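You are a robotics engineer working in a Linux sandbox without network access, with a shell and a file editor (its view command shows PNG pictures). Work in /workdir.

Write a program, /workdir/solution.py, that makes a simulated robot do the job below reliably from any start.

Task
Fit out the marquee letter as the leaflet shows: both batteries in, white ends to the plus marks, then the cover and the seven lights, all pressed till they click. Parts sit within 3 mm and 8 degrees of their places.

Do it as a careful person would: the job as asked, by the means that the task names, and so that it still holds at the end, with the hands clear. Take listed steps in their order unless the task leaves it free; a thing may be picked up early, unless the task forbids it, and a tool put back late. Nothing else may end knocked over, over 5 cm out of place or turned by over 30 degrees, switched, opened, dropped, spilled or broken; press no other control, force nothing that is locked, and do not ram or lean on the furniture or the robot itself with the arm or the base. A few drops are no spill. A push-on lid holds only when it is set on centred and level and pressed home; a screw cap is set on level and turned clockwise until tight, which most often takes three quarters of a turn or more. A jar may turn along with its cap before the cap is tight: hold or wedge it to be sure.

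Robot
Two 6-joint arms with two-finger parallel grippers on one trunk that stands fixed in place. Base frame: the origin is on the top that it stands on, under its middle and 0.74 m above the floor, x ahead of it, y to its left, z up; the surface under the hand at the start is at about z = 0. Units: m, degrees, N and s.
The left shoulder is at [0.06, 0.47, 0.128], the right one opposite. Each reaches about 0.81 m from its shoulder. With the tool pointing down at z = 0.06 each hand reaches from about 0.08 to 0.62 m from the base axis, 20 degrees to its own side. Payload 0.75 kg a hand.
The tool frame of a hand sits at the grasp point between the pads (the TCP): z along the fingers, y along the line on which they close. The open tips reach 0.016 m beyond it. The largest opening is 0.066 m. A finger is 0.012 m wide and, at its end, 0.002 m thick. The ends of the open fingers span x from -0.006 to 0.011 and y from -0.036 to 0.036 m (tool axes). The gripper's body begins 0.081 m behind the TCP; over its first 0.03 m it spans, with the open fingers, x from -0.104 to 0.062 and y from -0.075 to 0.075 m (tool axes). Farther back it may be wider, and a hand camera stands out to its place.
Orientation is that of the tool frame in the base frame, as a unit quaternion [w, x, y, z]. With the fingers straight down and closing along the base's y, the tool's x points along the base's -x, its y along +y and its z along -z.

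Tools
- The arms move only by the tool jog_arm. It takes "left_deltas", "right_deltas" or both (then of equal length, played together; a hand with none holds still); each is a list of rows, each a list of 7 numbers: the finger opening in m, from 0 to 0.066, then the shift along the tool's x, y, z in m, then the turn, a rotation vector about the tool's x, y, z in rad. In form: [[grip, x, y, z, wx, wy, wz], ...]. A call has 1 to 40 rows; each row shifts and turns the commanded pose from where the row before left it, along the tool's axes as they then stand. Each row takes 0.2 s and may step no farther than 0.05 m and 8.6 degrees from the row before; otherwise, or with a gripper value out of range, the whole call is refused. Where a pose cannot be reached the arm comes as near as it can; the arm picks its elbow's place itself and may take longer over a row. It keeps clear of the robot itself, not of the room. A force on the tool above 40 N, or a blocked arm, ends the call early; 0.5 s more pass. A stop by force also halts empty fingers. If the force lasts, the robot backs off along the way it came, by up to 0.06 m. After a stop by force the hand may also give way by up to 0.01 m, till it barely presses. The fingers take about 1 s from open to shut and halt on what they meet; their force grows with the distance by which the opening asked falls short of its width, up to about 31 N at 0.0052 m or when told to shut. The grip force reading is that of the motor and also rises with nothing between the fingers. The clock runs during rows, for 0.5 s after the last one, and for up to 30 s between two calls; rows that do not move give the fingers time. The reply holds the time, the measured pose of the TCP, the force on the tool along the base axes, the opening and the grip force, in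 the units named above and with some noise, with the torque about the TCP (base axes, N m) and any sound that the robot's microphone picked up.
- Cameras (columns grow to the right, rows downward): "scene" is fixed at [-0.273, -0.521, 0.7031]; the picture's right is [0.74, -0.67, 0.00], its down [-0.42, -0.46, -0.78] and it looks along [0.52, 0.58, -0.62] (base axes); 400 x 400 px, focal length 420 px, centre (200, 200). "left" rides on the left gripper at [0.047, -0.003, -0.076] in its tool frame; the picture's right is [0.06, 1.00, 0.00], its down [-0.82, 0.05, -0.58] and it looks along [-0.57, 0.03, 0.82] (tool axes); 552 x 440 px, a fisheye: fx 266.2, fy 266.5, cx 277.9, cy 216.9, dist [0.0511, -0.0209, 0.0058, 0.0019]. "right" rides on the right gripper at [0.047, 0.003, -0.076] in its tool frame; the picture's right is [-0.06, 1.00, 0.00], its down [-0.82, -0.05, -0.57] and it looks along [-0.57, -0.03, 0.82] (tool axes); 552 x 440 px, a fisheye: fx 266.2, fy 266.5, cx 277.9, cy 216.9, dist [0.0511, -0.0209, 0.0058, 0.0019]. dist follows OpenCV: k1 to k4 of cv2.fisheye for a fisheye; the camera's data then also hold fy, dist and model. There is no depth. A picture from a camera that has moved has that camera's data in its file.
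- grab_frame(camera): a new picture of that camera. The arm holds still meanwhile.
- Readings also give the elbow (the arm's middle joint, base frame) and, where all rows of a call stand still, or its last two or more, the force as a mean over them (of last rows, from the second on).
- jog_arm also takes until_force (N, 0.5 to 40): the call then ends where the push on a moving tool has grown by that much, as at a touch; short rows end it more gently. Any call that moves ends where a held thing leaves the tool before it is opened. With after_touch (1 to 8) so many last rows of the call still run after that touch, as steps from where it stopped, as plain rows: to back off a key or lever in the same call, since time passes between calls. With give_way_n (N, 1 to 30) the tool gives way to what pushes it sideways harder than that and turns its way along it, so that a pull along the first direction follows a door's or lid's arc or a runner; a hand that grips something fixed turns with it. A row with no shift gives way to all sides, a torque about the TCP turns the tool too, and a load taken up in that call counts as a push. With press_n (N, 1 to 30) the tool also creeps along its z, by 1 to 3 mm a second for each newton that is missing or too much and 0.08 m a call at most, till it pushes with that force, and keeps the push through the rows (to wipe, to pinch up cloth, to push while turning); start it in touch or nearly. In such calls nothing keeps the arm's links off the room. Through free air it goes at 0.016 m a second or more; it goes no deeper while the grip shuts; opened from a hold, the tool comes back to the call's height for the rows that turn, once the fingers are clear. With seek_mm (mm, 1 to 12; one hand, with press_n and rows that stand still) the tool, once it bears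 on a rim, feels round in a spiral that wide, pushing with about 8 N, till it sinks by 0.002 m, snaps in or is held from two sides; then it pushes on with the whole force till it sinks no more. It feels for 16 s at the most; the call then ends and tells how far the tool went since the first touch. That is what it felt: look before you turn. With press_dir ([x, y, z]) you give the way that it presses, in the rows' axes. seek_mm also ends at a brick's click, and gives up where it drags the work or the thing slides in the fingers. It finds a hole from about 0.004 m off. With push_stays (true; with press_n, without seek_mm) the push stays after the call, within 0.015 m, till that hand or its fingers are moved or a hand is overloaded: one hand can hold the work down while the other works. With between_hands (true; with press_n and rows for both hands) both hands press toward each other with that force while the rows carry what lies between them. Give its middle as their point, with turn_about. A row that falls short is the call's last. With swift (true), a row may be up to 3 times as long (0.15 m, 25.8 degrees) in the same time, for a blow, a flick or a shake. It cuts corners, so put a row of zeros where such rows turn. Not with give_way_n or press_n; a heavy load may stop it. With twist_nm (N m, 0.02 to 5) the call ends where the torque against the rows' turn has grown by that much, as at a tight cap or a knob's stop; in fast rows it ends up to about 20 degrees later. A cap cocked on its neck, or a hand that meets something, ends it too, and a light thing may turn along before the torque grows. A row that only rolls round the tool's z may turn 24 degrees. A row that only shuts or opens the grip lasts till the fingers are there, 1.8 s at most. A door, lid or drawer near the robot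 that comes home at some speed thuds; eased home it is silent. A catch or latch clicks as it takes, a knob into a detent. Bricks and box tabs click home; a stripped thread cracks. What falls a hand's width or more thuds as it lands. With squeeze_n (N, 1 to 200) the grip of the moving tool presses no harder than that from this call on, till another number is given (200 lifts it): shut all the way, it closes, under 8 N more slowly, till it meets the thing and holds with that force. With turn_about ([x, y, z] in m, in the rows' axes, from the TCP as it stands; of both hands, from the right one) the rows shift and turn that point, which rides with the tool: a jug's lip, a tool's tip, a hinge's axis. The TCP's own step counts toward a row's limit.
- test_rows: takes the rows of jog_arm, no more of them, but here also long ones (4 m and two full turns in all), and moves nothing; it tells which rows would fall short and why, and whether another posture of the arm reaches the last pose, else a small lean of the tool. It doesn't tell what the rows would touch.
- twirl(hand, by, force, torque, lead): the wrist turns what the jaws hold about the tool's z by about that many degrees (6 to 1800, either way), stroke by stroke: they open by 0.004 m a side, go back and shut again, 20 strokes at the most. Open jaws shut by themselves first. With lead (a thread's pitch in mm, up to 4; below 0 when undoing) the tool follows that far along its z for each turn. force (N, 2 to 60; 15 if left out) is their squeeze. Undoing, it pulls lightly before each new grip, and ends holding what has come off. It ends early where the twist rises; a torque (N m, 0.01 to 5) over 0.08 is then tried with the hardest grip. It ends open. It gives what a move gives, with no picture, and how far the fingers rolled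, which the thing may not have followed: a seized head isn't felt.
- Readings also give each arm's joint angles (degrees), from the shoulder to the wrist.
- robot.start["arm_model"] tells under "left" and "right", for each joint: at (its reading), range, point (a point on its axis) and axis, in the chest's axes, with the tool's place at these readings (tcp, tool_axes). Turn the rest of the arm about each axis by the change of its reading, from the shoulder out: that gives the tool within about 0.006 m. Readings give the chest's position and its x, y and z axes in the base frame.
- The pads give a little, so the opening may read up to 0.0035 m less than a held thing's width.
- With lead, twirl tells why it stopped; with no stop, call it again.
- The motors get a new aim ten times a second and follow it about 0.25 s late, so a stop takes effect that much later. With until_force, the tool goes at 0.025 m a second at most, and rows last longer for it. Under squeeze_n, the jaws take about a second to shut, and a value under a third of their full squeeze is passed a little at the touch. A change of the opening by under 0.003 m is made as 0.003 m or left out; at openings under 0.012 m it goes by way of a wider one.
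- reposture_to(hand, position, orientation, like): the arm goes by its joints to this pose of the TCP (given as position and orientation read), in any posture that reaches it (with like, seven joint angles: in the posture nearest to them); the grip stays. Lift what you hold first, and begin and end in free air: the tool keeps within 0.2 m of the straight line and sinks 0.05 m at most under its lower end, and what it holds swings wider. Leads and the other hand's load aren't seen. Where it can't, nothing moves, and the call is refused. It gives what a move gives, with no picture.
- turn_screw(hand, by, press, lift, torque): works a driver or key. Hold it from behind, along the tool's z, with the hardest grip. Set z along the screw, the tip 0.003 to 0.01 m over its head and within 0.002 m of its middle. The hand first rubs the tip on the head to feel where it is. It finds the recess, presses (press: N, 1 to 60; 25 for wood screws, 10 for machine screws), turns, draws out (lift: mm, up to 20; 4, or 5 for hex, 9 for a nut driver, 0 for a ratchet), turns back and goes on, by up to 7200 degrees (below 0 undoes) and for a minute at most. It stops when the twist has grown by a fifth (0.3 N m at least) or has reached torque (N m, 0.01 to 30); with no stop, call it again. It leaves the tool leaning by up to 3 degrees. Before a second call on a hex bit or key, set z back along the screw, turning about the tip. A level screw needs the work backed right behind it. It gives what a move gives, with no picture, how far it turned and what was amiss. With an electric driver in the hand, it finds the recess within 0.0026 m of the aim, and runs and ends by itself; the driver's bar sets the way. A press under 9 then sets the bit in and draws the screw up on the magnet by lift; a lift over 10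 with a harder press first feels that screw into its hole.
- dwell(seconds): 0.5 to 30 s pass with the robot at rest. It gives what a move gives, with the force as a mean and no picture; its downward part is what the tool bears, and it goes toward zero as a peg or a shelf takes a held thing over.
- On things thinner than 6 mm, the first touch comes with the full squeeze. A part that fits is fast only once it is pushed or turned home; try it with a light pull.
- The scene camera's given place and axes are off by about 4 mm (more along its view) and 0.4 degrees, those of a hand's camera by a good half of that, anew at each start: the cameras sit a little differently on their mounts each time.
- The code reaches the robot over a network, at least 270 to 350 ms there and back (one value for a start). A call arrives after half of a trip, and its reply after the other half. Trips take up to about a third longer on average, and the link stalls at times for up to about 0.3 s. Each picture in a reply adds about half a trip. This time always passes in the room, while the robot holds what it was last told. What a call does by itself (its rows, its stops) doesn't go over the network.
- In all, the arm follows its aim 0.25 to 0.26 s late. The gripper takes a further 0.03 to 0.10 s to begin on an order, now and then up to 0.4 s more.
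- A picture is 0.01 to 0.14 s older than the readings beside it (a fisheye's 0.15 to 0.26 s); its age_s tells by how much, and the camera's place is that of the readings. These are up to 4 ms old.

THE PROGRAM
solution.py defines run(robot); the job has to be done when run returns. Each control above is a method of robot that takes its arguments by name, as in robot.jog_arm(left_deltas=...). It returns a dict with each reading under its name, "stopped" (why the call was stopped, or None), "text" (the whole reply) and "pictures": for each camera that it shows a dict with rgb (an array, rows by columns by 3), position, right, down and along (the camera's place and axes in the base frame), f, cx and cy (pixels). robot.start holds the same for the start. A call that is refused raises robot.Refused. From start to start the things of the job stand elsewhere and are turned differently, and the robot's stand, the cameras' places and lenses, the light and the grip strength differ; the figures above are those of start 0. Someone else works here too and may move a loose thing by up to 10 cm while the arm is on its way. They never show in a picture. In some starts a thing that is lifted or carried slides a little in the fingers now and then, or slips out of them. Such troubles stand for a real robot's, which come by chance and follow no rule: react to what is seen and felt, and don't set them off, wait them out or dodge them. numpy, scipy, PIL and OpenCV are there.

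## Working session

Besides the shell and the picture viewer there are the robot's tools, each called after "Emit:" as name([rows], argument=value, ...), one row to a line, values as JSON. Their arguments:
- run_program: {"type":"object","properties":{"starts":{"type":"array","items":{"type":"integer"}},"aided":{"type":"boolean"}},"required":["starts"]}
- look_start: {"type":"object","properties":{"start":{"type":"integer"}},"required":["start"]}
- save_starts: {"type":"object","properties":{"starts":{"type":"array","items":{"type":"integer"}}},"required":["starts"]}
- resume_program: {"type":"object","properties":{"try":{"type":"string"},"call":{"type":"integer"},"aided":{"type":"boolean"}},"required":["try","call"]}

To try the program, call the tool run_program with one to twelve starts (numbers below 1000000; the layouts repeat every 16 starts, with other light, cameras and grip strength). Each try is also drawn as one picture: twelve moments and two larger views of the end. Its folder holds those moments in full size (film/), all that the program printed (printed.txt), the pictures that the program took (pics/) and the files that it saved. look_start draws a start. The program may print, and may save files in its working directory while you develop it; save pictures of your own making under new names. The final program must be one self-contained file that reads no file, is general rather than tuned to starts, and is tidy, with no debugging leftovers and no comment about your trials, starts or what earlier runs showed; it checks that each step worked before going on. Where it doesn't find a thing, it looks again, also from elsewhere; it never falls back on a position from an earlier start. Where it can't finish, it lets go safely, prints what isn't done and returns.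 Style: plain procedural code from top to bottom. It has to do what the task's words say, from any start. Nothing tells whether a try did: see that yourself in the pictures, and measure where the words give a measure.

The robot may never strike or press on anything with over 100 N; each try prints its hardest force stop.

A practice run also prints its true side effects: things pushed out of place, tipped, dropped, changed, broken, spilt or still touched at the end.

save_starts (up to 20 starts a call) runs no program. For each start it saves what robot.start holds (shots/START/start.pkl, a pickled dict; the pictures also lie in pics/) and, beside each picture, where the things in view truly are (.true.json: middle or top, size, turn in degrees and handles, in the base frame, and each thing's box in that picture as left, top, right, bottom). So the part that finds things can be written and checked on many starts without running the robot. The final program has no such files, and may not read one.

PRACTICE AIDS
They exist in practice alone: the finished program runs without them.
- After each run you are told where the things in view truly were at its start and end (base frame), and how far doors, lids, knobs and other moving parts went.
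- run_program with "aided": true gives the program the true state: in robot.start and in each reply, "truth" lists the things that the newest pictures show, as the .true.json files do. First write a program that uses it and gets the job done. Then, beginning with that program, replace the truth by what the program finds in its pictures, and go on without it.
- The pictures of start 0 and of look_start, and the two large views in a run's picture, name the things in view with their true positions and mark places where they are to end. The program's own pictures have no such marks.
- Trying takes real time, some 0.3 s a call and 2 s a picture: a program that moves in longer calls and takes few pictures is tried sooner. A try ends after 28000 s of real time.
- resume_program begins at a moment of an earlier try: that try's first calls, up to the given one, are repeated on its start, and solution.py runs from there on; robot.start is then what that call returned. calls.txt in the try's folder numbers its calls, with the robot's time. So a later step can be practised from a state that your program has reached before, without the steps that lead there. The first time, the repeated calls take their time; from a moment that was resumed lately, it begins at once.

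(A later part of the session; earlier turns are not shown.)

View /workdir/v/scenes1.png

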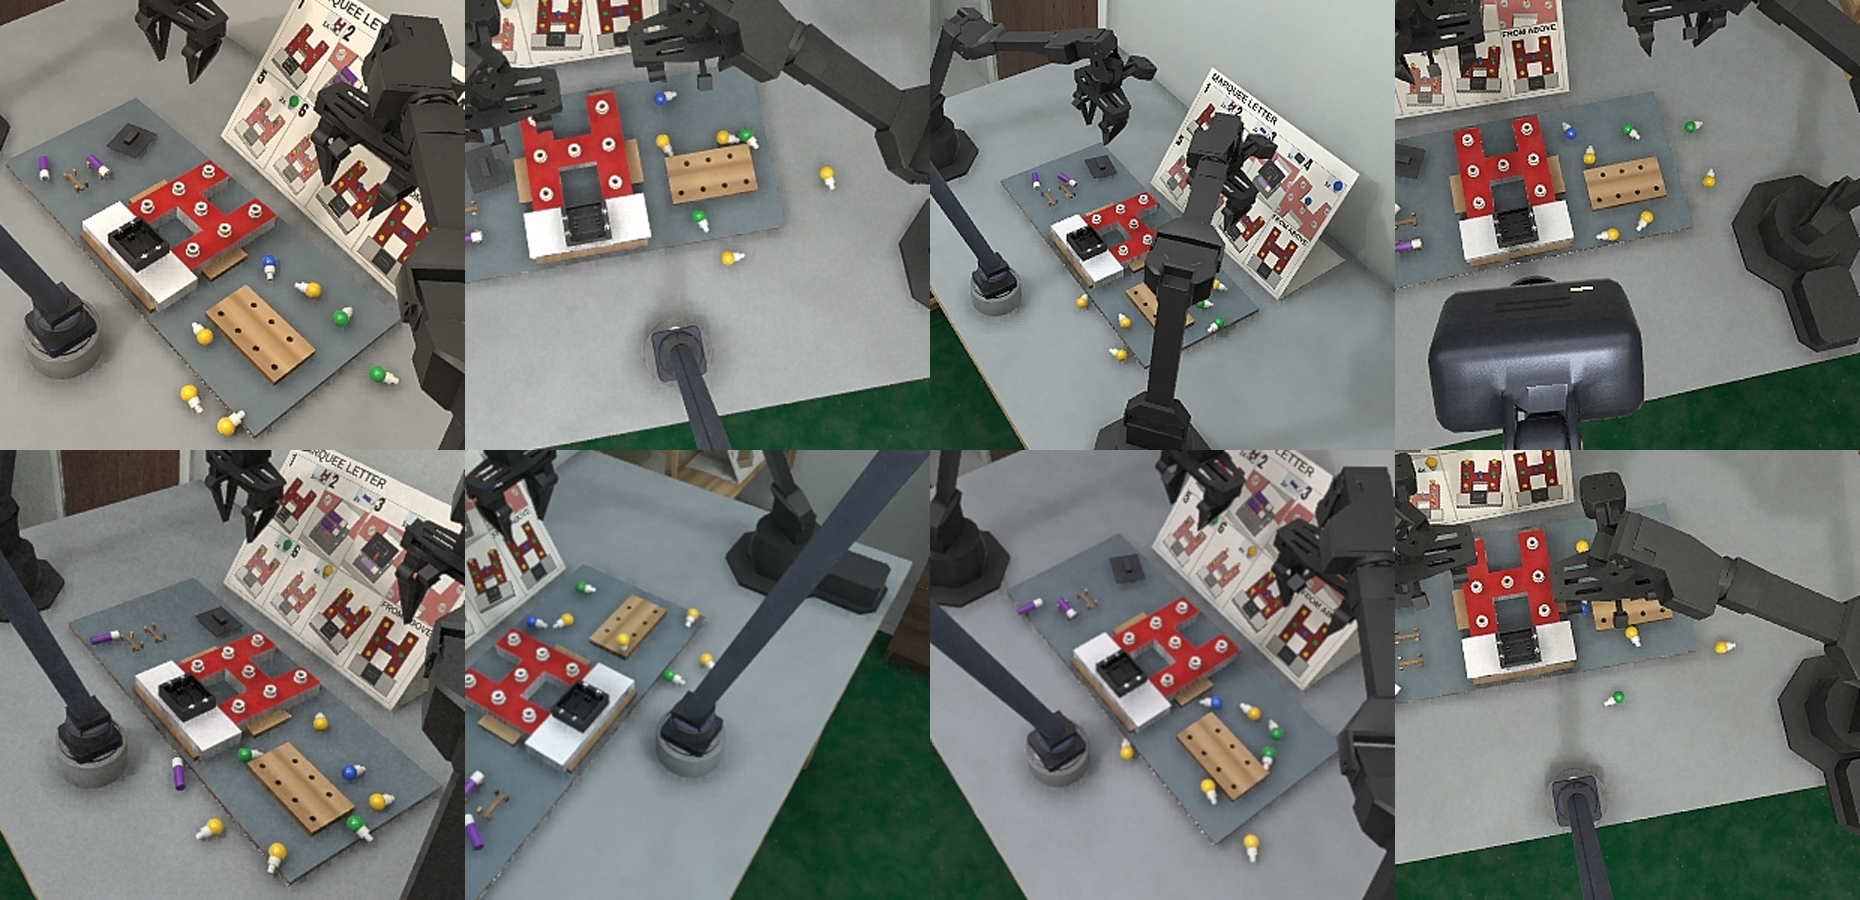

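```bash
cd /workdir; python3 -c "
import cv2, numpy as np
ims=[cv2.rotate(cv2.imread(f'shots/{i}/pics/000_right.png'),cv2.ROTATE_180) for i in range(16)]
rows=[np.hstack([ims[r*4+c][:, 30:-30] for c in range(4)]) for r in range(4)]
cv2.imwrite('v/a.png',np.vstack(rows))
import pickle
for i in range(16):
    s=pickle.load(open(f'shots/{i}/start.pkl','rb'))
    print(i,s['left_position'],s['right_position'],s['pictures']['scene']['position'],s['pictures']['scene']['f'],[(p['f'],p['cx'],p['cy']) for c,p in s['pictures'].items() if c!='scene'], s['arm_model']['left']['point'][1], s['chest position'])
"
```

```text
0 [0.3459, 0.0699, 0.2581] [0.297, -0.1918, 0.2605] [-0.273  -0.521   0.7031] 420.1 [(266.2, 277.9, 216.9), (266.2, 277.9, 216.9)] [0.06, 0.47, 0.0] [-0.0001, -0.0, 0.1279]
1 [0.277, 0.084, 0.2769] [0.3212, -0.1459, 0.2656] [-0.1856 -0.4386  0.8003] 408.1 [(266.2, 277.9, 216.9), (266.2, 277.9, 216.9)] [0.06, 0.47, 0.0] [0.0001, 0.0, 0.1279]
2 [0.3943, 0.4683, 0.2017] [0.2993, -0.2932, 0.3353] [-0.449  -0.5438  1.0477] 549.5 [(266.2, 277.9, 216.9), (266.2, 277.9, 216.9)] [0.06, 0.47, 0.0] [-0.0, -0.0001, 0.1279]
3 [0.3344, 0.1131, 0.2267] [0.3562, -0.2187, 0.2283] [-0.1648  0.4085  0.8376] 434.4 [(266.2, 277.9, 216.9), (266.2, 277.9, 216.9)] [0.06, 0.47, 0.0] [0.0001, 0.0, 0.1281]
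4 [0.3276, 0.1316, 0.2273] [0.3103, -0.1679, 0.2279] [-0.2667  0.5434  0.668 ] 412.9 [(266.2, 277.9, 216.9), (266.2, 277.9, 216.9)] [0.06, 0.47, 0.0] [0.0001, -0.0, 0.128]
5 [0.3476, 0.0597, 0.226] [0.2928, -0.3003, 0.3493] [-0.4574  0.6545  0.8513] 536.0 [(266.2, 277.9, 216.9), (266.2, 277.9, 216.9)] [0.06, 0.47, 0.0] [0.0, 0.0001, 0.1281]
6 [0.3963, 0.4688, 0.2889] [0.3787, -0.4256, 0.2957] [-0.2308 -0.4457  0.9164] 392.6 [(266.2, 277.9, 216.9), (266.2, 277.9, 216.9)] [0.06, 0.47, 0.0] [0.0, 0.0, 0.1279]
7 [0.3964, 0.4718, 0.3025] [0.281, -0.31, 0.3104] [-0.1452  0.5938  0.9383] 510.4 [(266.2, 277.9, 216.9), (266.2, 277.9, 216.9)] [0.06, 0.47, 0.0] [0.0, -0.0, 0.1282]
8 [0.3138, 0.1618, 0.2276] [0.3142, -0.1598, 0.2284] [-0.1988 -0.4706  0.8136] 468.8 [(266.2, 277.9, 216.9), (266.2, 277.9, 216.9)] [0.06, 0.47, 0.0] [-0.0002, -0.0, 0.128]
9 [0.3095, 0.1715, 0.2599] [0.3451, -0.0715, 0.2583] [0.046  0.0571 1.0436] 452.8 [(266.2, 277.9, 216.9), (266.2, 277.9, 216.9)] [0.06, 0.47, 0.0] [-0.0002, -0.0001, 0.128]
10 [0.2796, 0.0719, 0.2653] [0.3609, -0.2085, 0.2287] [-0.3827 -1.0182  1.2767] 549.5 [(266.2, 277.9, 216.9), (266.2, 277.9, 216.9)] [0.06, 0.47, 0.0] [0.0, -0.0, 0.128]
11 [0.3456, 0.0716, 0.2581] [0.3184, -0.2715, 0.2608] [-0.1472 -0.0115  1.0041] 401.5 [(266.2, 277.9, 216.9), (266.2, 277.9, 216.9)] [0.06, 0.47, 0.0] [0.0, -0.0002, 0.1281]
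12 [0.3294, 0.1275, 0.2268] [0.349, -0.2295, 0.249] [-0.2418 -0.5753  0.7163] 435.3 [(266.2, 277.9, 216.9), (266.2, 277.9, 216.9)] [0.06, 0.47, 0.0] [-0.0, -0.0, 0.128]
13 [0.3189, 0.1518, 0.2565] [0.3438, -0.0713, 0.2265] [-0.2074  0.4752  0.7762] 406.8 [(266.2, 277.9, 216.9), (266.2, 277.9, 216.9)] [0.06, 0.47, 0.0] [-0.0002, -0.0, 0.128]
14 [0.3315, 0.1222, 0.2596] [0.3288, -0.1267, 0.2589] [-0.1822 -0.3751  0.8638] 394.0 [(266.2, 277.9, 216.9), (266.2, 277.9, 216.9)] [0.06, 0.47, 0.0] [0.0001, -0.0, 0.1281]
15 [0.3224, 0.1449, 0.2749] [0.2722, -0.0934, 0.2656] [0.0693 0.0198 1.0314] 404.3 [(266.2, 277.9, 216.9), (266.2, 277.9, 216.9)] [0.06, 0.47, 0.0] [-0.0001, 0.0001, 0.1282]
```

```bash
cd /workdir; cat > solution.py <<'EOF'
import numpy as np, pickle, time, os
from scipy.spatial.transform import Rotation as Rot
np.set_printoptions(precision=4, suppress=True, linewidth=200)
def pose(r,h):
    q=r[h+'_orientation']
    return np.array(r[h+'_position']), Rot.from_quat([q[1],q[2],q[3],q[0]]).as_matrix()
DOWN=np.diag([-1.,1,-1])
def rows_to(p,R,p1,R1,g):
    rv=Rot.from_matrix(R.T@R1).as_rotvec()
    n=int(max(1,np.ceil(np.linalg.norm(p1-p)/0.03),np.ceil(np.linalg.norm(rv)/0.14)))
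    rows=[]
    for i in range(n):
        Ri=R@Rot.from_rotvec(rv*i/n).as_matrix()
        rows.append([g,*(Ri.T@(p1-p)/n),*(rv/n)])
    return [[float(x) for x in r] for r in rows]
def run(robot):
    print(os.getcwd(), os.listdir('.'))
    print([a for a in dir(robot) if not a.startswith('_')])
    r=robot.start
    for i in range(3):
        r=robot.jog_arm(right_deltas=[[0.066,0,0,0,0,0,0]])
        print(r['t'],r['right_position'],r['right_orientation'],list(r['pictures']))
    print(r['text']); print(r.keys())
    for i in range(4):
        r=robot.jog_arm(right_deltas=[[0.066,0,0.001,0,0,0,0]])
        print('y+1mm',r['t'],r['right_position'],r['right_orientation'])
    for i in range(4):
        r=robot.jog_arm(right_deltas=[[0.066,0,-0.001,0,0,0,0]])
        print('y-1mm',r['t'],r['right_position'],r['right_orientation'])
    for i in range(4):
        r=robot.jog_arm(right_deltas=[[0.066,0,0,0.002,0,0,0]])
        print('z+2mm',r['t'],r['right_position'],r['right_orientation'])
    for i in range(4):
        r=robot.jog_arm(right_deltas=[[0.066,0,0,-0.002,0,0,0]])
        print('z-2mm',r['t'],r['right_position'],r['right_orientation'])
    p,R=pose(r,'left')
    r=robot.jog_arm(left_deltas=rows_to(p,R,np.array([0.25,0.22,0.12]),DOWN,0.066))
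    print(r['text'])
    f=robot.grab_frame(camera='left'); print(f.keys(), f['text'])
    for tgt in ([0.25,0.0,0.14],[0.225,0.0,0.09],[0.29,-0.06,0.09],[0.35,-0.12,0.06]):
        p,R=pose(r,'right')
        r=robot.jog_arm(right_deltas=rows_to(p,R,np.array(tgt),DOWN,0.066))
        print(tgt,r['t'],r['right_position'],r['right_orientation'],r['right_contact_force'])
        r=robot.dwell(seconds=1)
        print(tgt,r['t'],r['right_position'],r['right_orientation'],r['right_contact_force'])
        f=robot.grab_frame(camera='right')
    print(robot.test_rows(right_deltas=[[0.066,0,0,-0.1,0,0.5,0],[0.066,0,0.5,-0.1,0,0.5,0]]))
    p,R=pose(r,'left')
    r=robot.jog_arm(left_deltas=rows_to(p,R,np.array([0.33,0.21,0.07]),DOWN,0.066))
    f=robot.grab_frame(camera='left')
    r=robot.jog_arm(left_deltas=[[0,0,0,0,0,0,0]])
    print(r['text'])
    f=robot.grab_frame(camera='left')
    print(r.get('truth'))
EOF
```

```text
(no output)
```

Emit:
run_program(starts=[0])

```text
start 0: the program ran to its end; ended at 44 s after 38 calls; force stops 0; side effects: none; picture: runs/003_start0/film.png
truly, at the start (base frame, m): purple battery middle [0.223, 0.185, 0.022], turned -90.0 degrees; purple battery middle [0.247, 0.244, 0.018], turned 170.0 degrees; battery cover middle [0.332, 0.213, 0.021], turned 61.0 degrees; yellow globe light middle [0.169, -0.155, 0.02], turned 167.0 degrees; yellow globe light middle [0.345, -0.12, 0.02], turned 72.0 degrees; yellow globe light middle [0.14, -0.206, 0.009], turned 127.0 degrees; yellow globe light middle [0.138, -0.28, 0.009], turned -144.0 degrees; green globe light middle [0.321, -0.223, 0.02], turned -3.0 degrees; green globe light middle [0.344, -0.291, 0.02], turned -33.0 degrees; blue globe light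 middle [0.279, -0.167, 0.032], turned -90.0 degrees; red marquee letter middle [0.292, 0.0, 0.034], turned -90.0 degrees; marquee work board middle [0.293, 0.0, 0.012], turned -90.0 degrees; marquee leaflet middle [0.555, 0.008, 0.133], turned -89.0 degrees
truly, at the end (base frame, m): purple battery middle [0.223, 0.185, 0.022], turned -90.0 degrees; purple battery middle [0.247, 0.244, 0.018], turned 170.0 degrees; battery cover middle [0.332, 0.213, 0.021], turned 61.0 degrees; yellow globe light middle [0.169, -0.155, 0.02], turned 167.0 degrees; yellow globe light middle [0.345, -0.12, 0.02], turned 72.0 degrees; yellow globe light middle [0.14, -0.206, 0.009], turned 127.0 degrees; yellow globe light middle [0.138, -0.28, 0.009], turned -144.0 degrees; green globe light middle [0.321, -0.223, 0.02], turned -3.0 degrees; green globe light middle [0.344, -0.291, 0.02], turned -33.0 degrees; blue globe light middle [0.279, -0.167, 0.032], turned -90.0 degrees; marquee work board middle [0.293, 0.0, 0.012], turned -90.0 degrees; red marquee letter middle [0.292, 0.0, 0.034], turned -90.0 degrees; marquee leaflet middle [0.555, 0.008, 0.133], turned -89.0 degrees
0.001, 1.0, -0.012]
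right_contact_force: [-0.6, -1.4, -2.8]
right_wrist_torque: [0.06, -0.04, -0.02]
right_gripper_width: 0.0661
right_grip_force: 0.0
right_joint angles: [49.6, 2.6, 0.0, 81.3, 0.1, 98.0, 49.5]
right_elbow: [0.1071, -0.414, 0.4251]
left joints allow a turn about the tool's z of: [220.0, -120.0]
chest position: [-0.0001, -0.0, 0.1279]
chest axes: [[1.0, 0.0, 0.0], [0.0, 1.0, 0.0], [0.0, 0.0, 1.0]]
dict_keys(['stopped', 'text', 'taken', 'pictures']) taken
[0.25, 0.0, 0.14] 25.3 [0.2522, -0.0023, 0.1439] [0.003, -0.002, 1.0, 0.002] [-3.0, -7.1, -2.3]
[0.25, 0.0, 0.14] 27.1 [0.2525, -0.0019, 0.1432] [0.003, -0.001, 1.0, 0.002] [-2.5, -5.9, -0.8]
[0.225, 0.0, 0.09] 28.9 [0.2264, 0.002, 0.0902] [0.004, -0.001, 1.0, 0.003] [2.9, 3.2, 1.3]
[0.225, 0.0, 0.09] 30.7 [0.2263, 0.0018, 0.09] [0.004, -0.001, 1.0, 0.002] [0.8, 2.6, 1.0]
[0.29, -0.06, 0.09] 32.7 [0.2892, -0.0563, 0.0822] [-0.003, 0.002, 1.0, -0.008] [3.8, 6.7, -0.7]
[0.29, -0.06, 0.09] 34.5 [0.2891, -0.0566, 0.0823] [-0.003, 0.002, 1.0, -0.008] [3.2, 5.8, -0.4]
[0.35, -0.12, 0.06] 36.7 [0.349, -0.1208, 0.0627] [-0.005, 0.0, 1.0, 0.001] [3.5, 5.6, -0.9]
[0.35, -0.12, 0.06] 38.5 [0.3489, -0.1208, 0.0622] [-0.004, -0.001, 1.0, 0.002] [4.2, 4.3, -1.4]
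{'stopped': None, 'text': 'right hand would fall short: row 2 (row 2: joint 5 at its end (1 is at the shoulder); short by 0.456 m and 25.0 degrees; no clear posture reaches the last pose from here)', 'right hand would fall short': 'row 2 (row 2: joint 5 at its end (1 is at the shoulder); short by 0.456 m and 25.0 degrees; no clear posture reaches the last pose from here)', 'pictures': {}}
t: 43.6
left_position: [0.3265, 0.2094, 0.0711]
left_orientation: [-0.002, 0.0, 1.0, -0.001]
left_contact_force: [-2.3, 1.6, 0.0]
left_mean force: [-2.43, 2.01, -0.26]
left_wrist_torque: [-0.03, 0.05, 0.03]
left_gripper_width: 0.0
left_grip_force: 24.4
left_joint angles: [44.3, 9.7, 0.0, 108.8, 0.2, 61.6, 44.1]
left_elbow: [0.1378, 0.3939, 0.4139]
right_position: [0.3487, -0.1213, 0.0625]
right_orientation: [-0.004, 0.0, 1.0, 0.002]
right_contact_force: [3.6, 3.3, -0.5]
right_mean force: [3.35, 4.38, -0.98]
right_wrist_torque: [0.01, 0.02, 0.01]
right_gripper_width: 0.0661
right_grip_force: 0.0
right_joint angles: [50.1, 24.0, 0.0, 88.7, 0.6, 67.5, 49.8]
right_elbow: [0.1731, -0.335, 0.3782]
left joints allow a turn about the tool's z of: [220.0, -130.0]
chest position: [-0.0001, -0.0, 0.1279]
chest axes: [[1.0, 0.0, 0.0], [0.0, 1.0, 0.0], [0.0, 0.0, 1.0]]
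None
```

```bash
cd /workdir; ls -R runs/003_start0 | head -50; head -50 runs/003_start0/printed.txt | cut -c1-300; head -5 runs/003_start0/calls.txt
```

```text
runs/003_start0:
calls.txt
film
film.png
pics
printed.txt
solution.py

runs/003_start0/film:
00_0s.png
01_5s.png
02_10s.png
03_10s.png
04_16s.png
05_22s.png
06_27s.png
07_33s.png
08_39s.png
09_39s.png
10_44s.png
11_44s.png

runs/003_start0/pics:
000_left.json
000_left.png
000_right.json
000_right.png
000_scene.json
000_scene.png
025_left.json
025_left.png
028_right.json
028_right.png
032_right.json
032_right.png
036_right.json
036_right.png
040_right.json
040_right.png
043_left.json
043_left.png
046_left.json
046_left.png
/workdir/runs/003_start0 ['.link', 'solution.py', 'printed.txt', 'pics']
['Refused', 'start']
0.9 [0.2967, -0.1922, 0.2606] [-0.008, -0.002, 1.0, -0.008] []
2.0 [0.2967, -0.1921, 0.2606] [-0.008, -0.002, 1.0, -0.008] []
3.0 [0.2967, -0.1921, 0.2606] [-0.008, -0.002, 1.0, -0.008] []
t: 3.0
left_position: [0.3456, 0.0696, 0.2581]
left_orientation: [-0.009, 0.004, 1.0, 0.009]
left_contact_force: [1.0, -1.8, 1.0]
left_mean force: [0.92, -2.03, 1.36]
left_wrist_torque: [0.09, 0.03, 0.05]
left_gripper_width: 0.0661
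left_grip_force: 0.1
left_joint angles: [54.4, 35.1, 0.0, 31.7, 0.2, 114.7, 54.0]
left_elbow: [0.189, 0.2899, 0.3391]
right_position: [0.2967, -0.1921, 0.2606]
right_orientation: [-0.008, -0.002, 1.0, -0.008]
right_contact_force: [-0.8, -1.6, -1.3]
right_mean force: [-0.58, -0.92, -0.85]
right_wrist_torque: [0.03, 0.0, 0.02]
right_gripper_width: 0.0661
right_grip_force: 0.1
right_joint angles: [49.5, 2.3, 0.0, 80.9, 0.1, 98.1, 49.3]
right_elbow: [0.1068, -0.415, 0.4248]
right joints allow a turn about the tool's z of: [120.0, -220.0]
chest position: [-0.0001, -0.0, 0.1279]
chest axes: [[1.0, 0.0, 0.0], [0.0, 1.0, 0.0], [0.0, 0.0, 1.0]]
dict_keys(['stopped', 'text', 't', 'left_position', 'left_orientation', 'left_contact_force', 'left_mean force', 'left_wrist_torque', 'left_gripper_width', 'left_grip_force', 'left_joint angles', 'left_elbow', 'right_position', 'right_orientation', 'right_contact_force', 'right_mean force', 'right_w
y+1mm 4.1 [0.2967, -0.1921, 0.2606] [-0.008, -0.002, 1.0, -0.008]
y+1mm 5.1 [0.2965, -0.1923, 0.2607] [-0.009, -0.002, 1.0, -0.009]
y+1mm 6.2 [0.297, -0.1917, 0.2606] [-0.009, -0.001, 1.0, -0.009]
y+1mm 7.3 [0.2972, -0.1907, 0.2607] [-0.009, -0.001, 1.0, -0.009]
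y-1mm 8.3 [0.2972, -0.1905, 0.2608] [-0.008, -0.001, 1.0, -0.009]
y-1mm 9.4 [0.2972, -0.1905, 0.2609] [-0.008, -0.001, 1.0, -0.009]
y-1mm 10.4 [0.2972, -0.1904, 0.261] [-0.008, -0.001, 1.0, -0.009]
y-1mm 11.5 [0.2972, -0.1904, 0.261] [-0.008, -0.001, 1.0, -0.009]
z+2mm 12.5 [0.2974, -0.1902, 0.2593] [-0.008, -0.001, 1.0, -0.008]
z+2mm 13.6 [0.2977, -0.1899, 0.2576] [-0.008, -0.001, 1.0, -0.008]
z+2mm 14.6 [0.2979, -0.19, 0.2553] [-0.007, -0.001, 1.0, -0.008]
z+2mm 15.7 [0.2979, -0.1898, 0.2528] [-0.008, -0.001, 1.0, -0.009]
z-2mm 16.7 [0.2973, -0.1907, 0.253] [-0.009, -0.001, 1.0, -0.01]
z-2mm 17.8 [0.2963, -0.1914, 0.2531] [-0.011, -0.001, 1.0, -0.012]
z-2mm 18.8 [0.2961, -0.1919, 0.2552] [-0.011, -0.001, 1.0, -0.012]
z-2mm 19.9 [0.2958, -0.1921, 0.2566] [-0.011, -0.001, 1.0, -0.013]
t: 22.3
left_position: [0.2532, 0.2194, 0.1222]
left_orientation: [0.002, 0.001, 1.0, -0.002]
left_contact_force: [2.6, -4.1, 0.4]
left_wrist_torque: [0.04, 0.01, 0.04]
left_gripper_width: 0.0661
1 0.9 s jog_arm
2 2.0 s jog_arm
3 3.0 s jog_arm
4 4.1 s jog_arm
5 5.1 s jog_arm
```

```bash
cd /workdir; cat > show.py <<'EOF'
import sys, cv2, numpy as np
# usage: show.py out scale cols file[:x0,y0,x1,y1] ...
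out=sys.argv[1]; sc=float(sys.argv[2]); cols=int(sys.argv[3]); ims=[]
for a in sys.argv[4:]:
    f,*c=a.split(':'); im=cv2.imread(f)
    if c:
        x0,y0,x1,y1=map(int,c[0].split(',')); im=im[y0:y1,x0:x1]
    im=cv2.resize(im,None,fx=sc,fy=sc,interpolation=cv2.INTER_CUBIC)
    cv2.putText(im,f.split('/')[-1][:-4],(4,14),0,0.5,(0,255,255),1)
    ims.append(im)
h=max(i.shape[0] for i in ims); w=max(i.shape[1] for i in ims)
ims=[cv2.copyMakeBorder(i,0,h-i.shape[0],0,w-i.shape[1],0) for i in ims]
while len(ims)%cols: ims.append(np.zeros_like(ims[0]))
cv2.imwrite(out,np.vstack([np.hstack(ims[i:i+cols]) for i in range(0,len(ims),cols)]))
EOF
P=runs/003_start0/pics; python3 show.py v/a.png 1.5 2 $P/025_left.png:0,0,552,300 $P/028_right.png:0,0,552,300 $P/032_right.png:0,0,552,300 $P/036_right.png:0,0,552,300 $P/040_right.png:0,0,552,300 $P/046_left.png:0,0,552,300; python3 show.py v/b.png 5 1 $P/032_right.png:170,0,390,170
```

```text
(no output)
```

View /workdir/v/a.png

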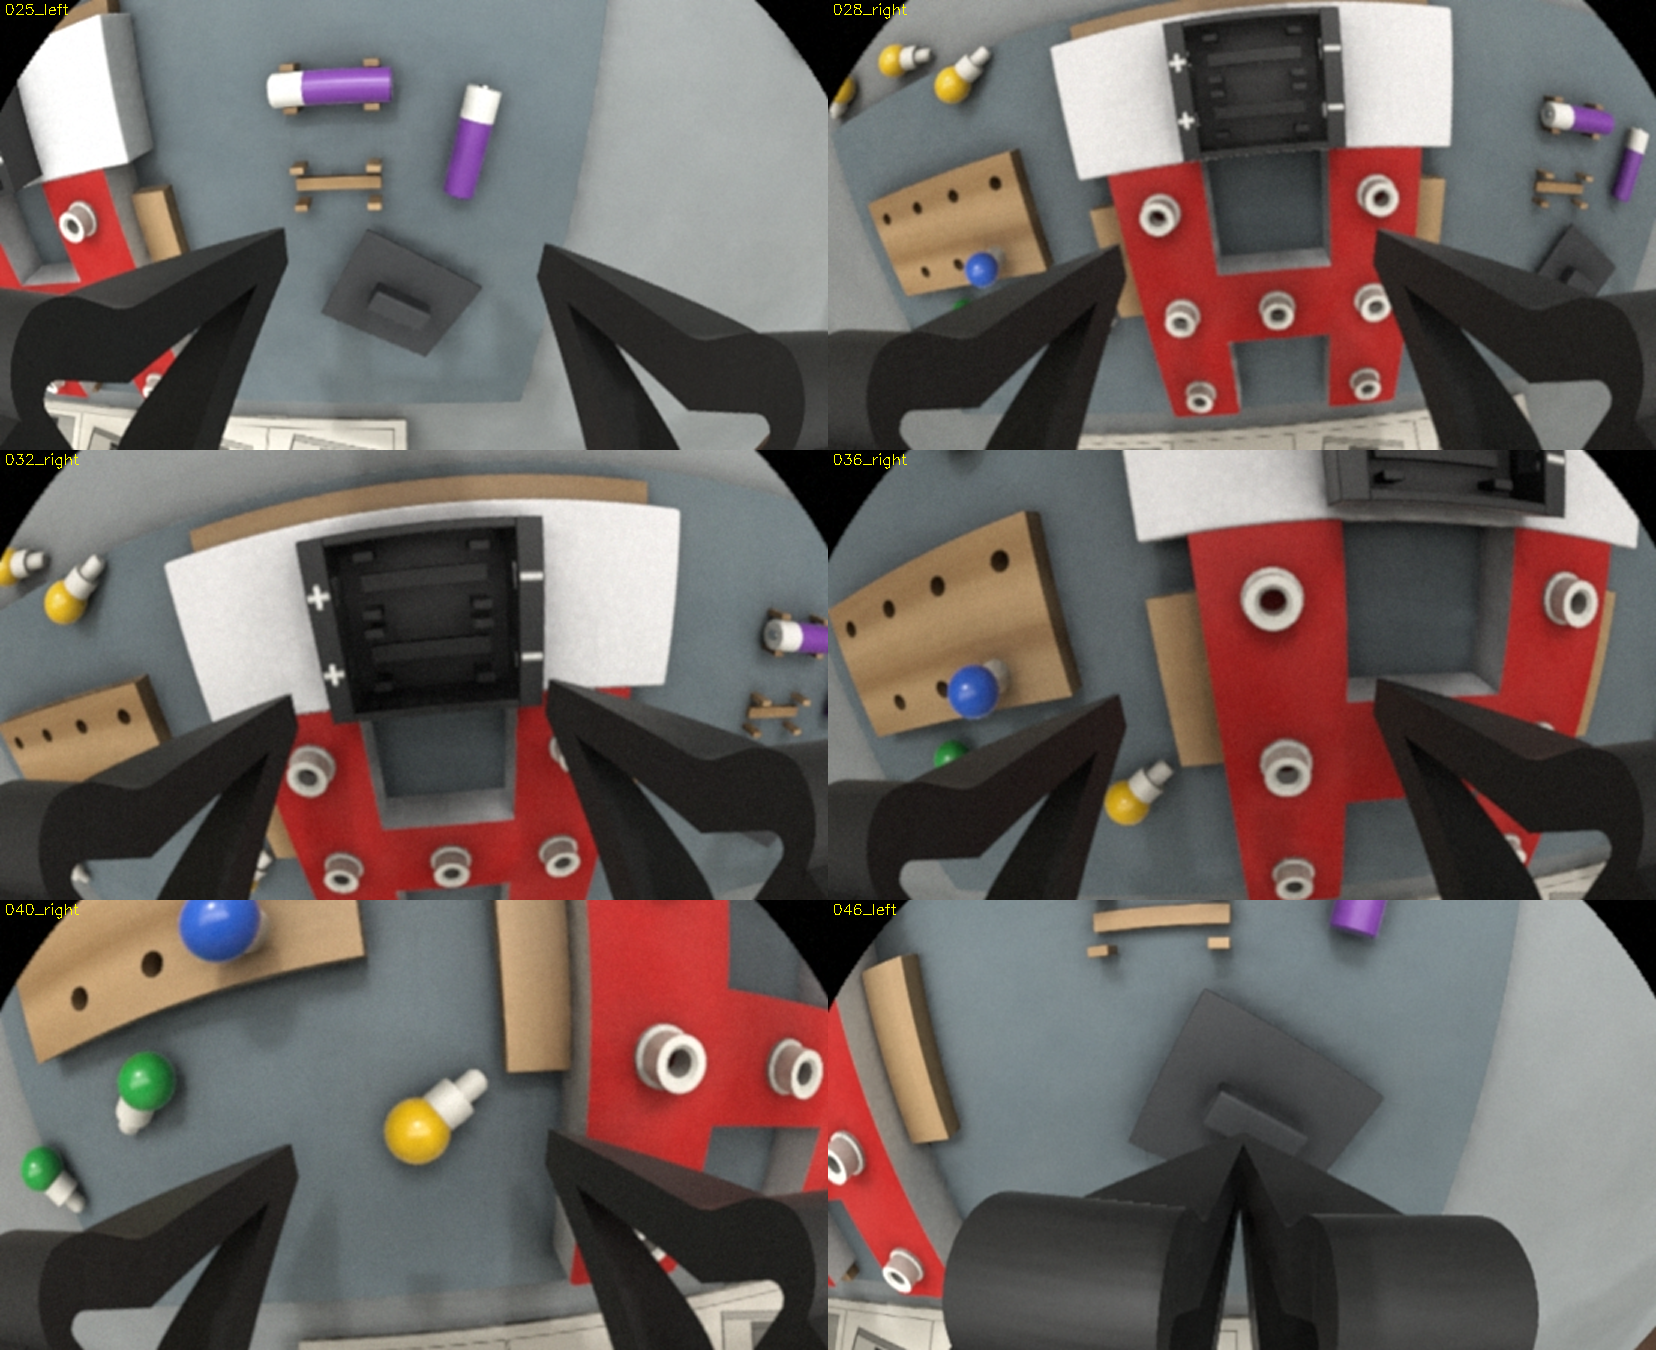

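View /workdir/v/b.png

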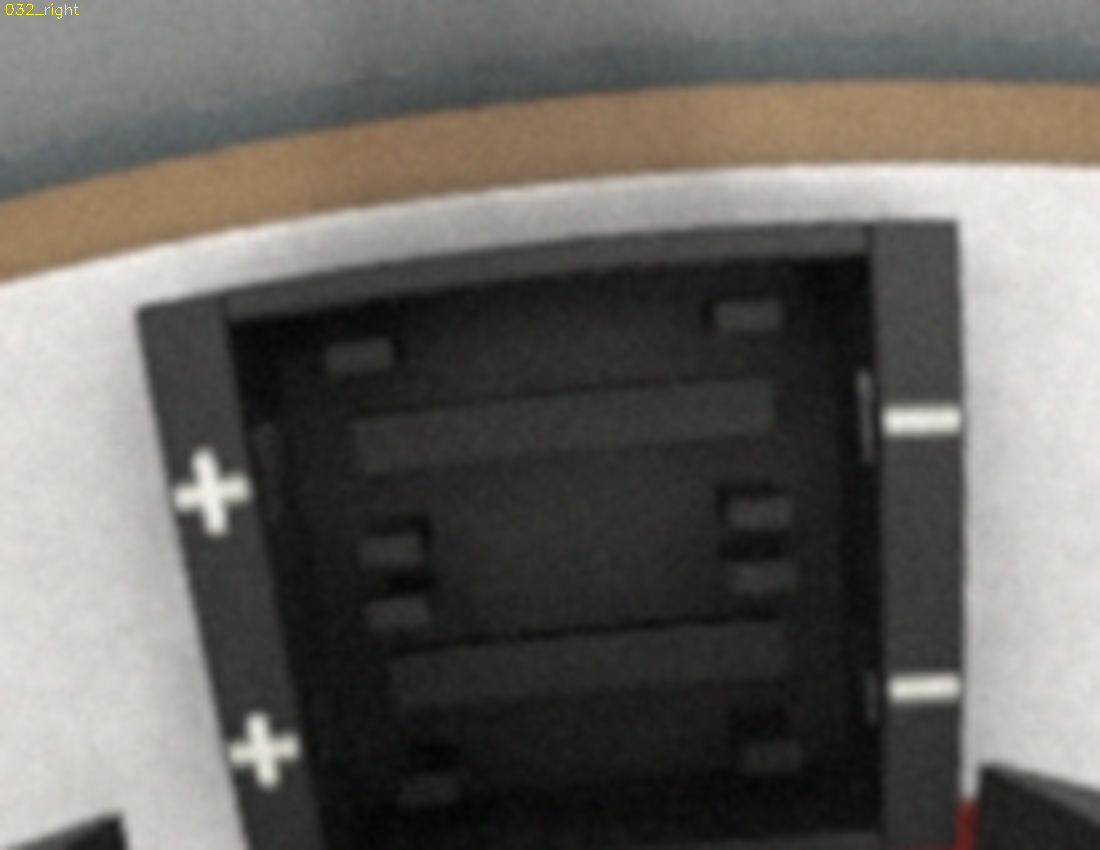

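```bash
mkdir -p /workdir/dev; cd /workdir/dev; cat > kin.py <<'EOF'
import numpy as np, pickle, time
from scipy.spatial.transform import Rotation as Rot
np.set_printoptions(precision=4, suppress=True, linewidth=200)
rad=np.radians; deg=np.degrees
SH={'left':np.array([0.06,0.47,0.128]),'right':np.array([0.06,-0.47,0.128])}
L1,L2,L3,OFF=0.30585,0.3,0.1998,rad(11.227)
def rz(a): c,s=np.cos(a),np.sin(a); return np.array([[c,-s,0],[s,c,0],[0,0,1.]])
def ry(a): c,s=np.cos(a),np.sin(a); return np.array([[c,0,s],[0,1.,0],[-s,0,c]])
def rx(a): c,s=np.cos(a),np.sin(a); return np.array([[1.,0,0],[0,c,-s],[0,s,c]])
def rv(v): return Rot.from_rotvec(v).as_matrix()
def lg(R): return Rot.from_matrix(R).as_rotvec()
def fk(h,q,full=False):
    A=rz(q[0]); e=SH[h]+A@ry(q[1]+OFF)[:,2]*L1
    F=A@ry(q[1]+q[2]); w=e+F[:,2]*L2
    G=F@rz(q[3]); R=G@ry(q[4])@rz(q[5]); p=w+R[:,2]*L3
    if full: return p,R,np.array([SH[h],SH[h],e,w,w,w]),np.array([A[:,2],A[:,1],A[:,1],F[:,2],G[:,1],R[:,2]])
    return p,R
def ik(h,p,R):
    w=p-R[:,2]*L3-SH[h]; r=np.hypot(w[0],w[1]); d=np.linalg.norm(w)
    if d>L1+L2-0.002 or d<0.05: return None
    a=np.arctan2(w[1],w[0]); up=np.arctan2(r,w[2])
    u=up-np.arccos((L1**2+d*d-L2**2)/(2*L1*d)); f=up+np.arccos((L2**2+d*d-L1**2)/(2*L2*d))
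    M=(rz(a)@ry(f)).T@R
    return np.array([a,u-OFF,f-u+OFF,np.arctan2(M[1,2],M[0,2]),np.arccos(np.clip(M[2,2],-1,1)),np.arctan2(M[2,1],-M[2,0])])
def pose(r,h):
    q=r[h+'_orientation']
    return np.array(r[h+'_position']), Rot.from_quat([q[1],q[2],q[3],q[0]]).as_matrix()
DOWN=np.diag([-1.,1,-1])
def tool(yaw,pitch=0,roll=0): return rz(rad(yaw))@DOWN@ry(rad(pitch))@rx(rad(roll))
def ok(q): return q is not None and -100<deg(q[1])<66 and 5<deg(q[2])<170 and abs(deg(q[3]))<120 and 12<deg(q[4])<122 and abs(deg(q[5]))<170
class Rig:
    def __init__(s,robot):
        s.robot=robot; s.r=robot.start; s.cmd={h:pose(s.r,h) for h in SH}; s.g={h:0.066 for h in SH}; s.log=[]
    def play(s,h,poses,g=None,**kw):
        if g is not None: s.g[h]=g
        rows=[]; p,R=s.cmd[h]
        for p1,R1 in poses:
            rows.append([float(x) for x in (s.g[h],*(R.T@(p1-p)),*lg(R.T@R1))]); p,R=p1,R1
        for i in range(0,len(rows),40):
            s.r=s.robot.jog_arm(**{h+'_deltas':rows[i:i+40]},**kw)
            if s.r['stopped']: print('STOP',s.r['stopped']); break
        s.cmd[h]=(p,R)
        s.log.append(('move',h,s.cmd[h],{k:v for k,v in s.r.items() if k!='pictures'}))
        return s.r
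    def line(s,h,p1,R1,step=0.03,still=0,**kw):
        p,R=s.cmd[h]; p1=np.array(p1); v=lg(R.T@R1)
        n=int(max(1,np.ceil(np.linalg.norm(p1-p)/step),np.ceil(np.linalg.norm(v)/0.14)))
        return s.play(h,[(p+(p1-p)*i/n,R@rv(v*i/n)) for i in range(1,n+1)]+[(p1,R1)]*still,**kw)
    def joint(s,h,p1,R1,still=0,**kw):
        q0=ik(h,*s.cmd[h]); q1=ik(h,np.array(p1),R1); n=1
        while True:
            P=[fk(h,q0+(q1-q0)*i/n) for i in range(n+1)]
            if all(np.linalg.norm(a[0]-b[0])<0.035 and np.linalg.norm(lg(a[1].T@b[1]))<0.14 for a,b in zip(P,P[1:])): break
            n+=1
        return s.play(h,P[1:]+[P[-1]]*still,**kw)
    def snap(s,h,tag=''):
        f=s.robot.grab_frame(camera=h); pic=f['pictures'][h]
        s.log.append(('pic',h,pic,{k:v for k,v in s.r.items() if k!='pictures'},tag,f.get('truth'))); return pic
    def save(s): pickle.dump(s.log,open('log.pkl','wb'))
EOF
cat > /workdir/solution.py <<'EOF'
import sys; sys.path.insert(0,'/workdir/dev')
from kin import *
def run(robot):
    t0=time.time()
    g=Rig(robot); rng=np.random.default_rng(1)
    C=np.array([[t['centre'] for t in robot.start['truth'] if 'red marquee' in t['name']][0]])[0]
    print(C)
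    for h in SH: print(h,deg(ik(h,*pose(g.r,h))),g.r[h+'_joint angles'])
    g.joint('left',[0.25,0.36,0.25],tool(0))
    for h in ('right','left'):
        n=0
        while n<26:
            R=tool(rng.uniform(-130,130)+(60 if h=='right' else -60),rng.uniform(-45,15),rng.uniform(-15,15))
            look=R@np.array([-0.4,0,0.92]); aim=C+[rng.uniform(-.07,.04),rng.uniform(-.04,.04),0]
            p=aim-look*rng.uniform(0.17,0.28)-R@[0.047,0,-0.076]
            body=np.array([p+R@[x,y,z] for x in(-.11,.065) for y in(-.08,.08) for z in(-.08,-.15)])
            if not ok(ik(h,p,R)) or p[2]<0.11 or body[:,2].min()<0.11 or body[:,0].max()>C[0]+0.19 or body[:,0].min()<0.05: continue
            n+=1
            q0=ik(h,*g.cmd[h]); q1=ik(h,p,R)
            if min(fk(h,q0+(q1-q0)*u)[0][2] for u in np.linspace(0,1,9))<0.1: n-=1; continue
            g.joint(h,p,R,still=3); g.snap(h)
        print(h,'time',time.time()-t0,g.r['t'])
        g.joint(h,[0.25,0.36 if h=='left' else -0.36,0.25],tool(0))
    g.save()
EOF
```

```text
(no output)
```

Emit:
run_program(starts=[0,16], aided=true)

```text
start 0: the program ran to its end; ended at 257 s after 107 calls; force stops 0; side effects: none; picture: runs/004_start0/film.png
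truly, at the start (base frame, m): purple battery middle [0.223, 0.185, 0.022], turned -90.0 degrees; purple battery middle [0.247, 0.244, 0.018], turned 170.0 degrees; battery cover middle [0.332, 0.213, 0.021], turned 61.0 degrees; yellow globe light middle [0.169, -0.155, 0.02], turned 167.0 degrees; yellow globe light middle [0.345, -0.12, 0.02], turned 72.0 degrees; yellow globe light middle [0.14, -0.206, 0.009], turned 127.0 degrees; yellow globe light middle [0.138, -0.28, 0.009], turned -144.0 degrees; green globe light middle [0.321, -0.223, 0.02], turned -3.0 degrees; green globe light middle [0.344, -0.291, 0.02], turned -33.0 degrees; blue globe light middle [0.279, -0.167, 0.032], turned -90.0 degrees; red marquee letter middle [0.292, 0.0, 0.034], turned -90.0 degrees; marquee work board middle [0.293, 0.0, 0.012], turned -90.0 degrees; marquee leaflet middle [0.555, 0.008, 0.133], turned -89.0 degrees
truly, at the end (base frame, m): purple battery middle [0.223, 0.185, 0.022], turned -90.0 degrees; purple battery middle [0.247, 0.244, 0.018], turned 170.0 degrees; battery cover middle [0.332, 0.213, 0.021], turned 61.0 degrees; yellow globe light middle [0.169, -0.155, 0.02], turned 167.0 degrees; yellow globe light middle [0.345, -0.12, 0.02], turned 72.0 degrees; yellow globe light middle [0.14, -0.206, 0.009], turned 127.0 degrees; yellow globe light middle [0.138, -0.28, 0.009], turned -144.0 degrees; green globe light middle [0.321, -0.223, 0.02], turned -3.0 degrees; green globe light middle [0.344, -0.291, 0.02], turned -33.0 degrees; blue globe light middle [0.279, -0.167, 0.032], turned -90.0 degrees; red marquee letter middle [0.292, 0.0, 0.034], turned -90.0 degrees; marquee work board middle [0.293, 0.0, 0.012], turned -90.0 degrees
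[0.292 0.    0.034]
left [-54.4218  35.1467  31.5222  -0.0804 114.7966 -53.9963] [54.4, 35.1, 0.0, 31.7, 0.1, 114.7, 54.0]
right [49.5245  2.2812 81.0437  0.088  97.8061 49.3064] [49.5, 2.3, 0.0, 81.0, 0.1, 97.9, 49.3]
right time 47.85499334335327 131.3
left time 91.87194180488586 252.2

start 16: the program ran to its end; ended at 263 s after 107 calls; force stops 0; side effects: none; picture: runs/004_start16/film.png
truly, at the start (base frame, m): purple battery middle [0.223, 0.185, 0.022], turned -90.0 degrees; purple battery middle [0.247, 0.244, 0.018], turned 170.0 degrees; battery cover middle [0.332, 0.213, 0.021], turned 61.0 degrees; yellow globe light middle [0.169, -0.155, 0.02], turned 167.0 degrees; yellow globe light middle [0.345, -0.12, 0.02], turned 72.0 degrees; yellow globe light middle [0.14, -0.206, 0.009], turned 127.0 degrees; yellow globe light middle [0.138, -0.28, 0.009], turned -144.0 degrees; green globe light middle [0.321, -0.223, 0.02], turned -3.0 degrees; green globe light middle [0.344, -0.291, 0.02], turned -33.0 degrees; blue globe light middle [0.279, -0.167, 0.032], turned -90.0 degrees; red marquee letter middle [0.292, 0.0, 0.034], turned -90.0 degrees; marquee work board middle [0.293, 0.0, 0.012], turned -90.0 degrees; marquee leaflet middle [0.555, 0.008, 0.133], turned -89.0 degrees
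truly, at the end (base frame, m): purple battery middle [0.223, 0.185, 0.022], turned -90.0 degrees; purple battery middle [0.247, 0.244, 0.018], turned 170.0 degrees; battery cover middle [0.332, 0.213, 0.021], turned 61.0 degrees; yellow globe light middle [0.169, -0.155, 0.02], turned 167.0 degrees; yellow globe light middle [0.345, -0.12, 0.02], turned 72.0 degrees; yellow globe light middle [0.14, -0.206, 0.009], turned 127.0 degrees; yellow globe light middle [0.138, -0.28, 0.009], turned -144.0 degrees; green globe light middle [0.321, -0.223, 0.02], turned -3.0 degrees; green globe light middle [0.344, -0.291, 0.02], turned -33.0 degrees; blue globe light middle [0.279, -0.167, 0.032], turned -90.0 degrees; red marquee letter middle [0.292, 0.0, 0.034], turned -90.0 degrees; marquee work board middle [0.293, 0.0, 0.012], turned -90.0 degrees
[0.292 0.    0.034]
left [-53.9865  31.3472  38.2442  -0.1411 111.7821 -53.6935] [54.0, 31.4, 0.0, 38.2, 0.1, 111.9, 53.6]
right [39.5271  3.4059 79.6394 -0.0381 98.1722 39.293 ] [39.5, 3.4, 0.0, 79.7, 0.0, 98.2, 39.2]
right time 47.874767541885376 133.9
left time 92.9461350440979 258.2
```

```bash
cd /workdir; ls runs; cat runs/*start16/printed.txt
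```

```text
002_start1
003_start0
004_start0
004_start16
[0.292 0.    0.034]
left [-53.9865  31.3472  38.2442  -0.1411 111.7821 -53.6935] [54.0, 31.4, 0.0, 38.2, 0.1, 111.9, 53.6]
right [39.5271  3.4059 79.6394 -0.0381 98.1722 39.293 ] [39.5, 3.4, 0.0, 79.7, 0.0, 98.2, 39.2]
right time 47.874767541885376 133.9
left time 92.9461350440979 258.2
```

```bash
cd /workdir; F=$(ls runs/004_start16/pics/*_right.png | sed -n '2,13p'); python3 show.py v/a.png 0.85 4 $(for f in $F; do echo $f:0,0,552,400; done)
```

```text
(no output)
```

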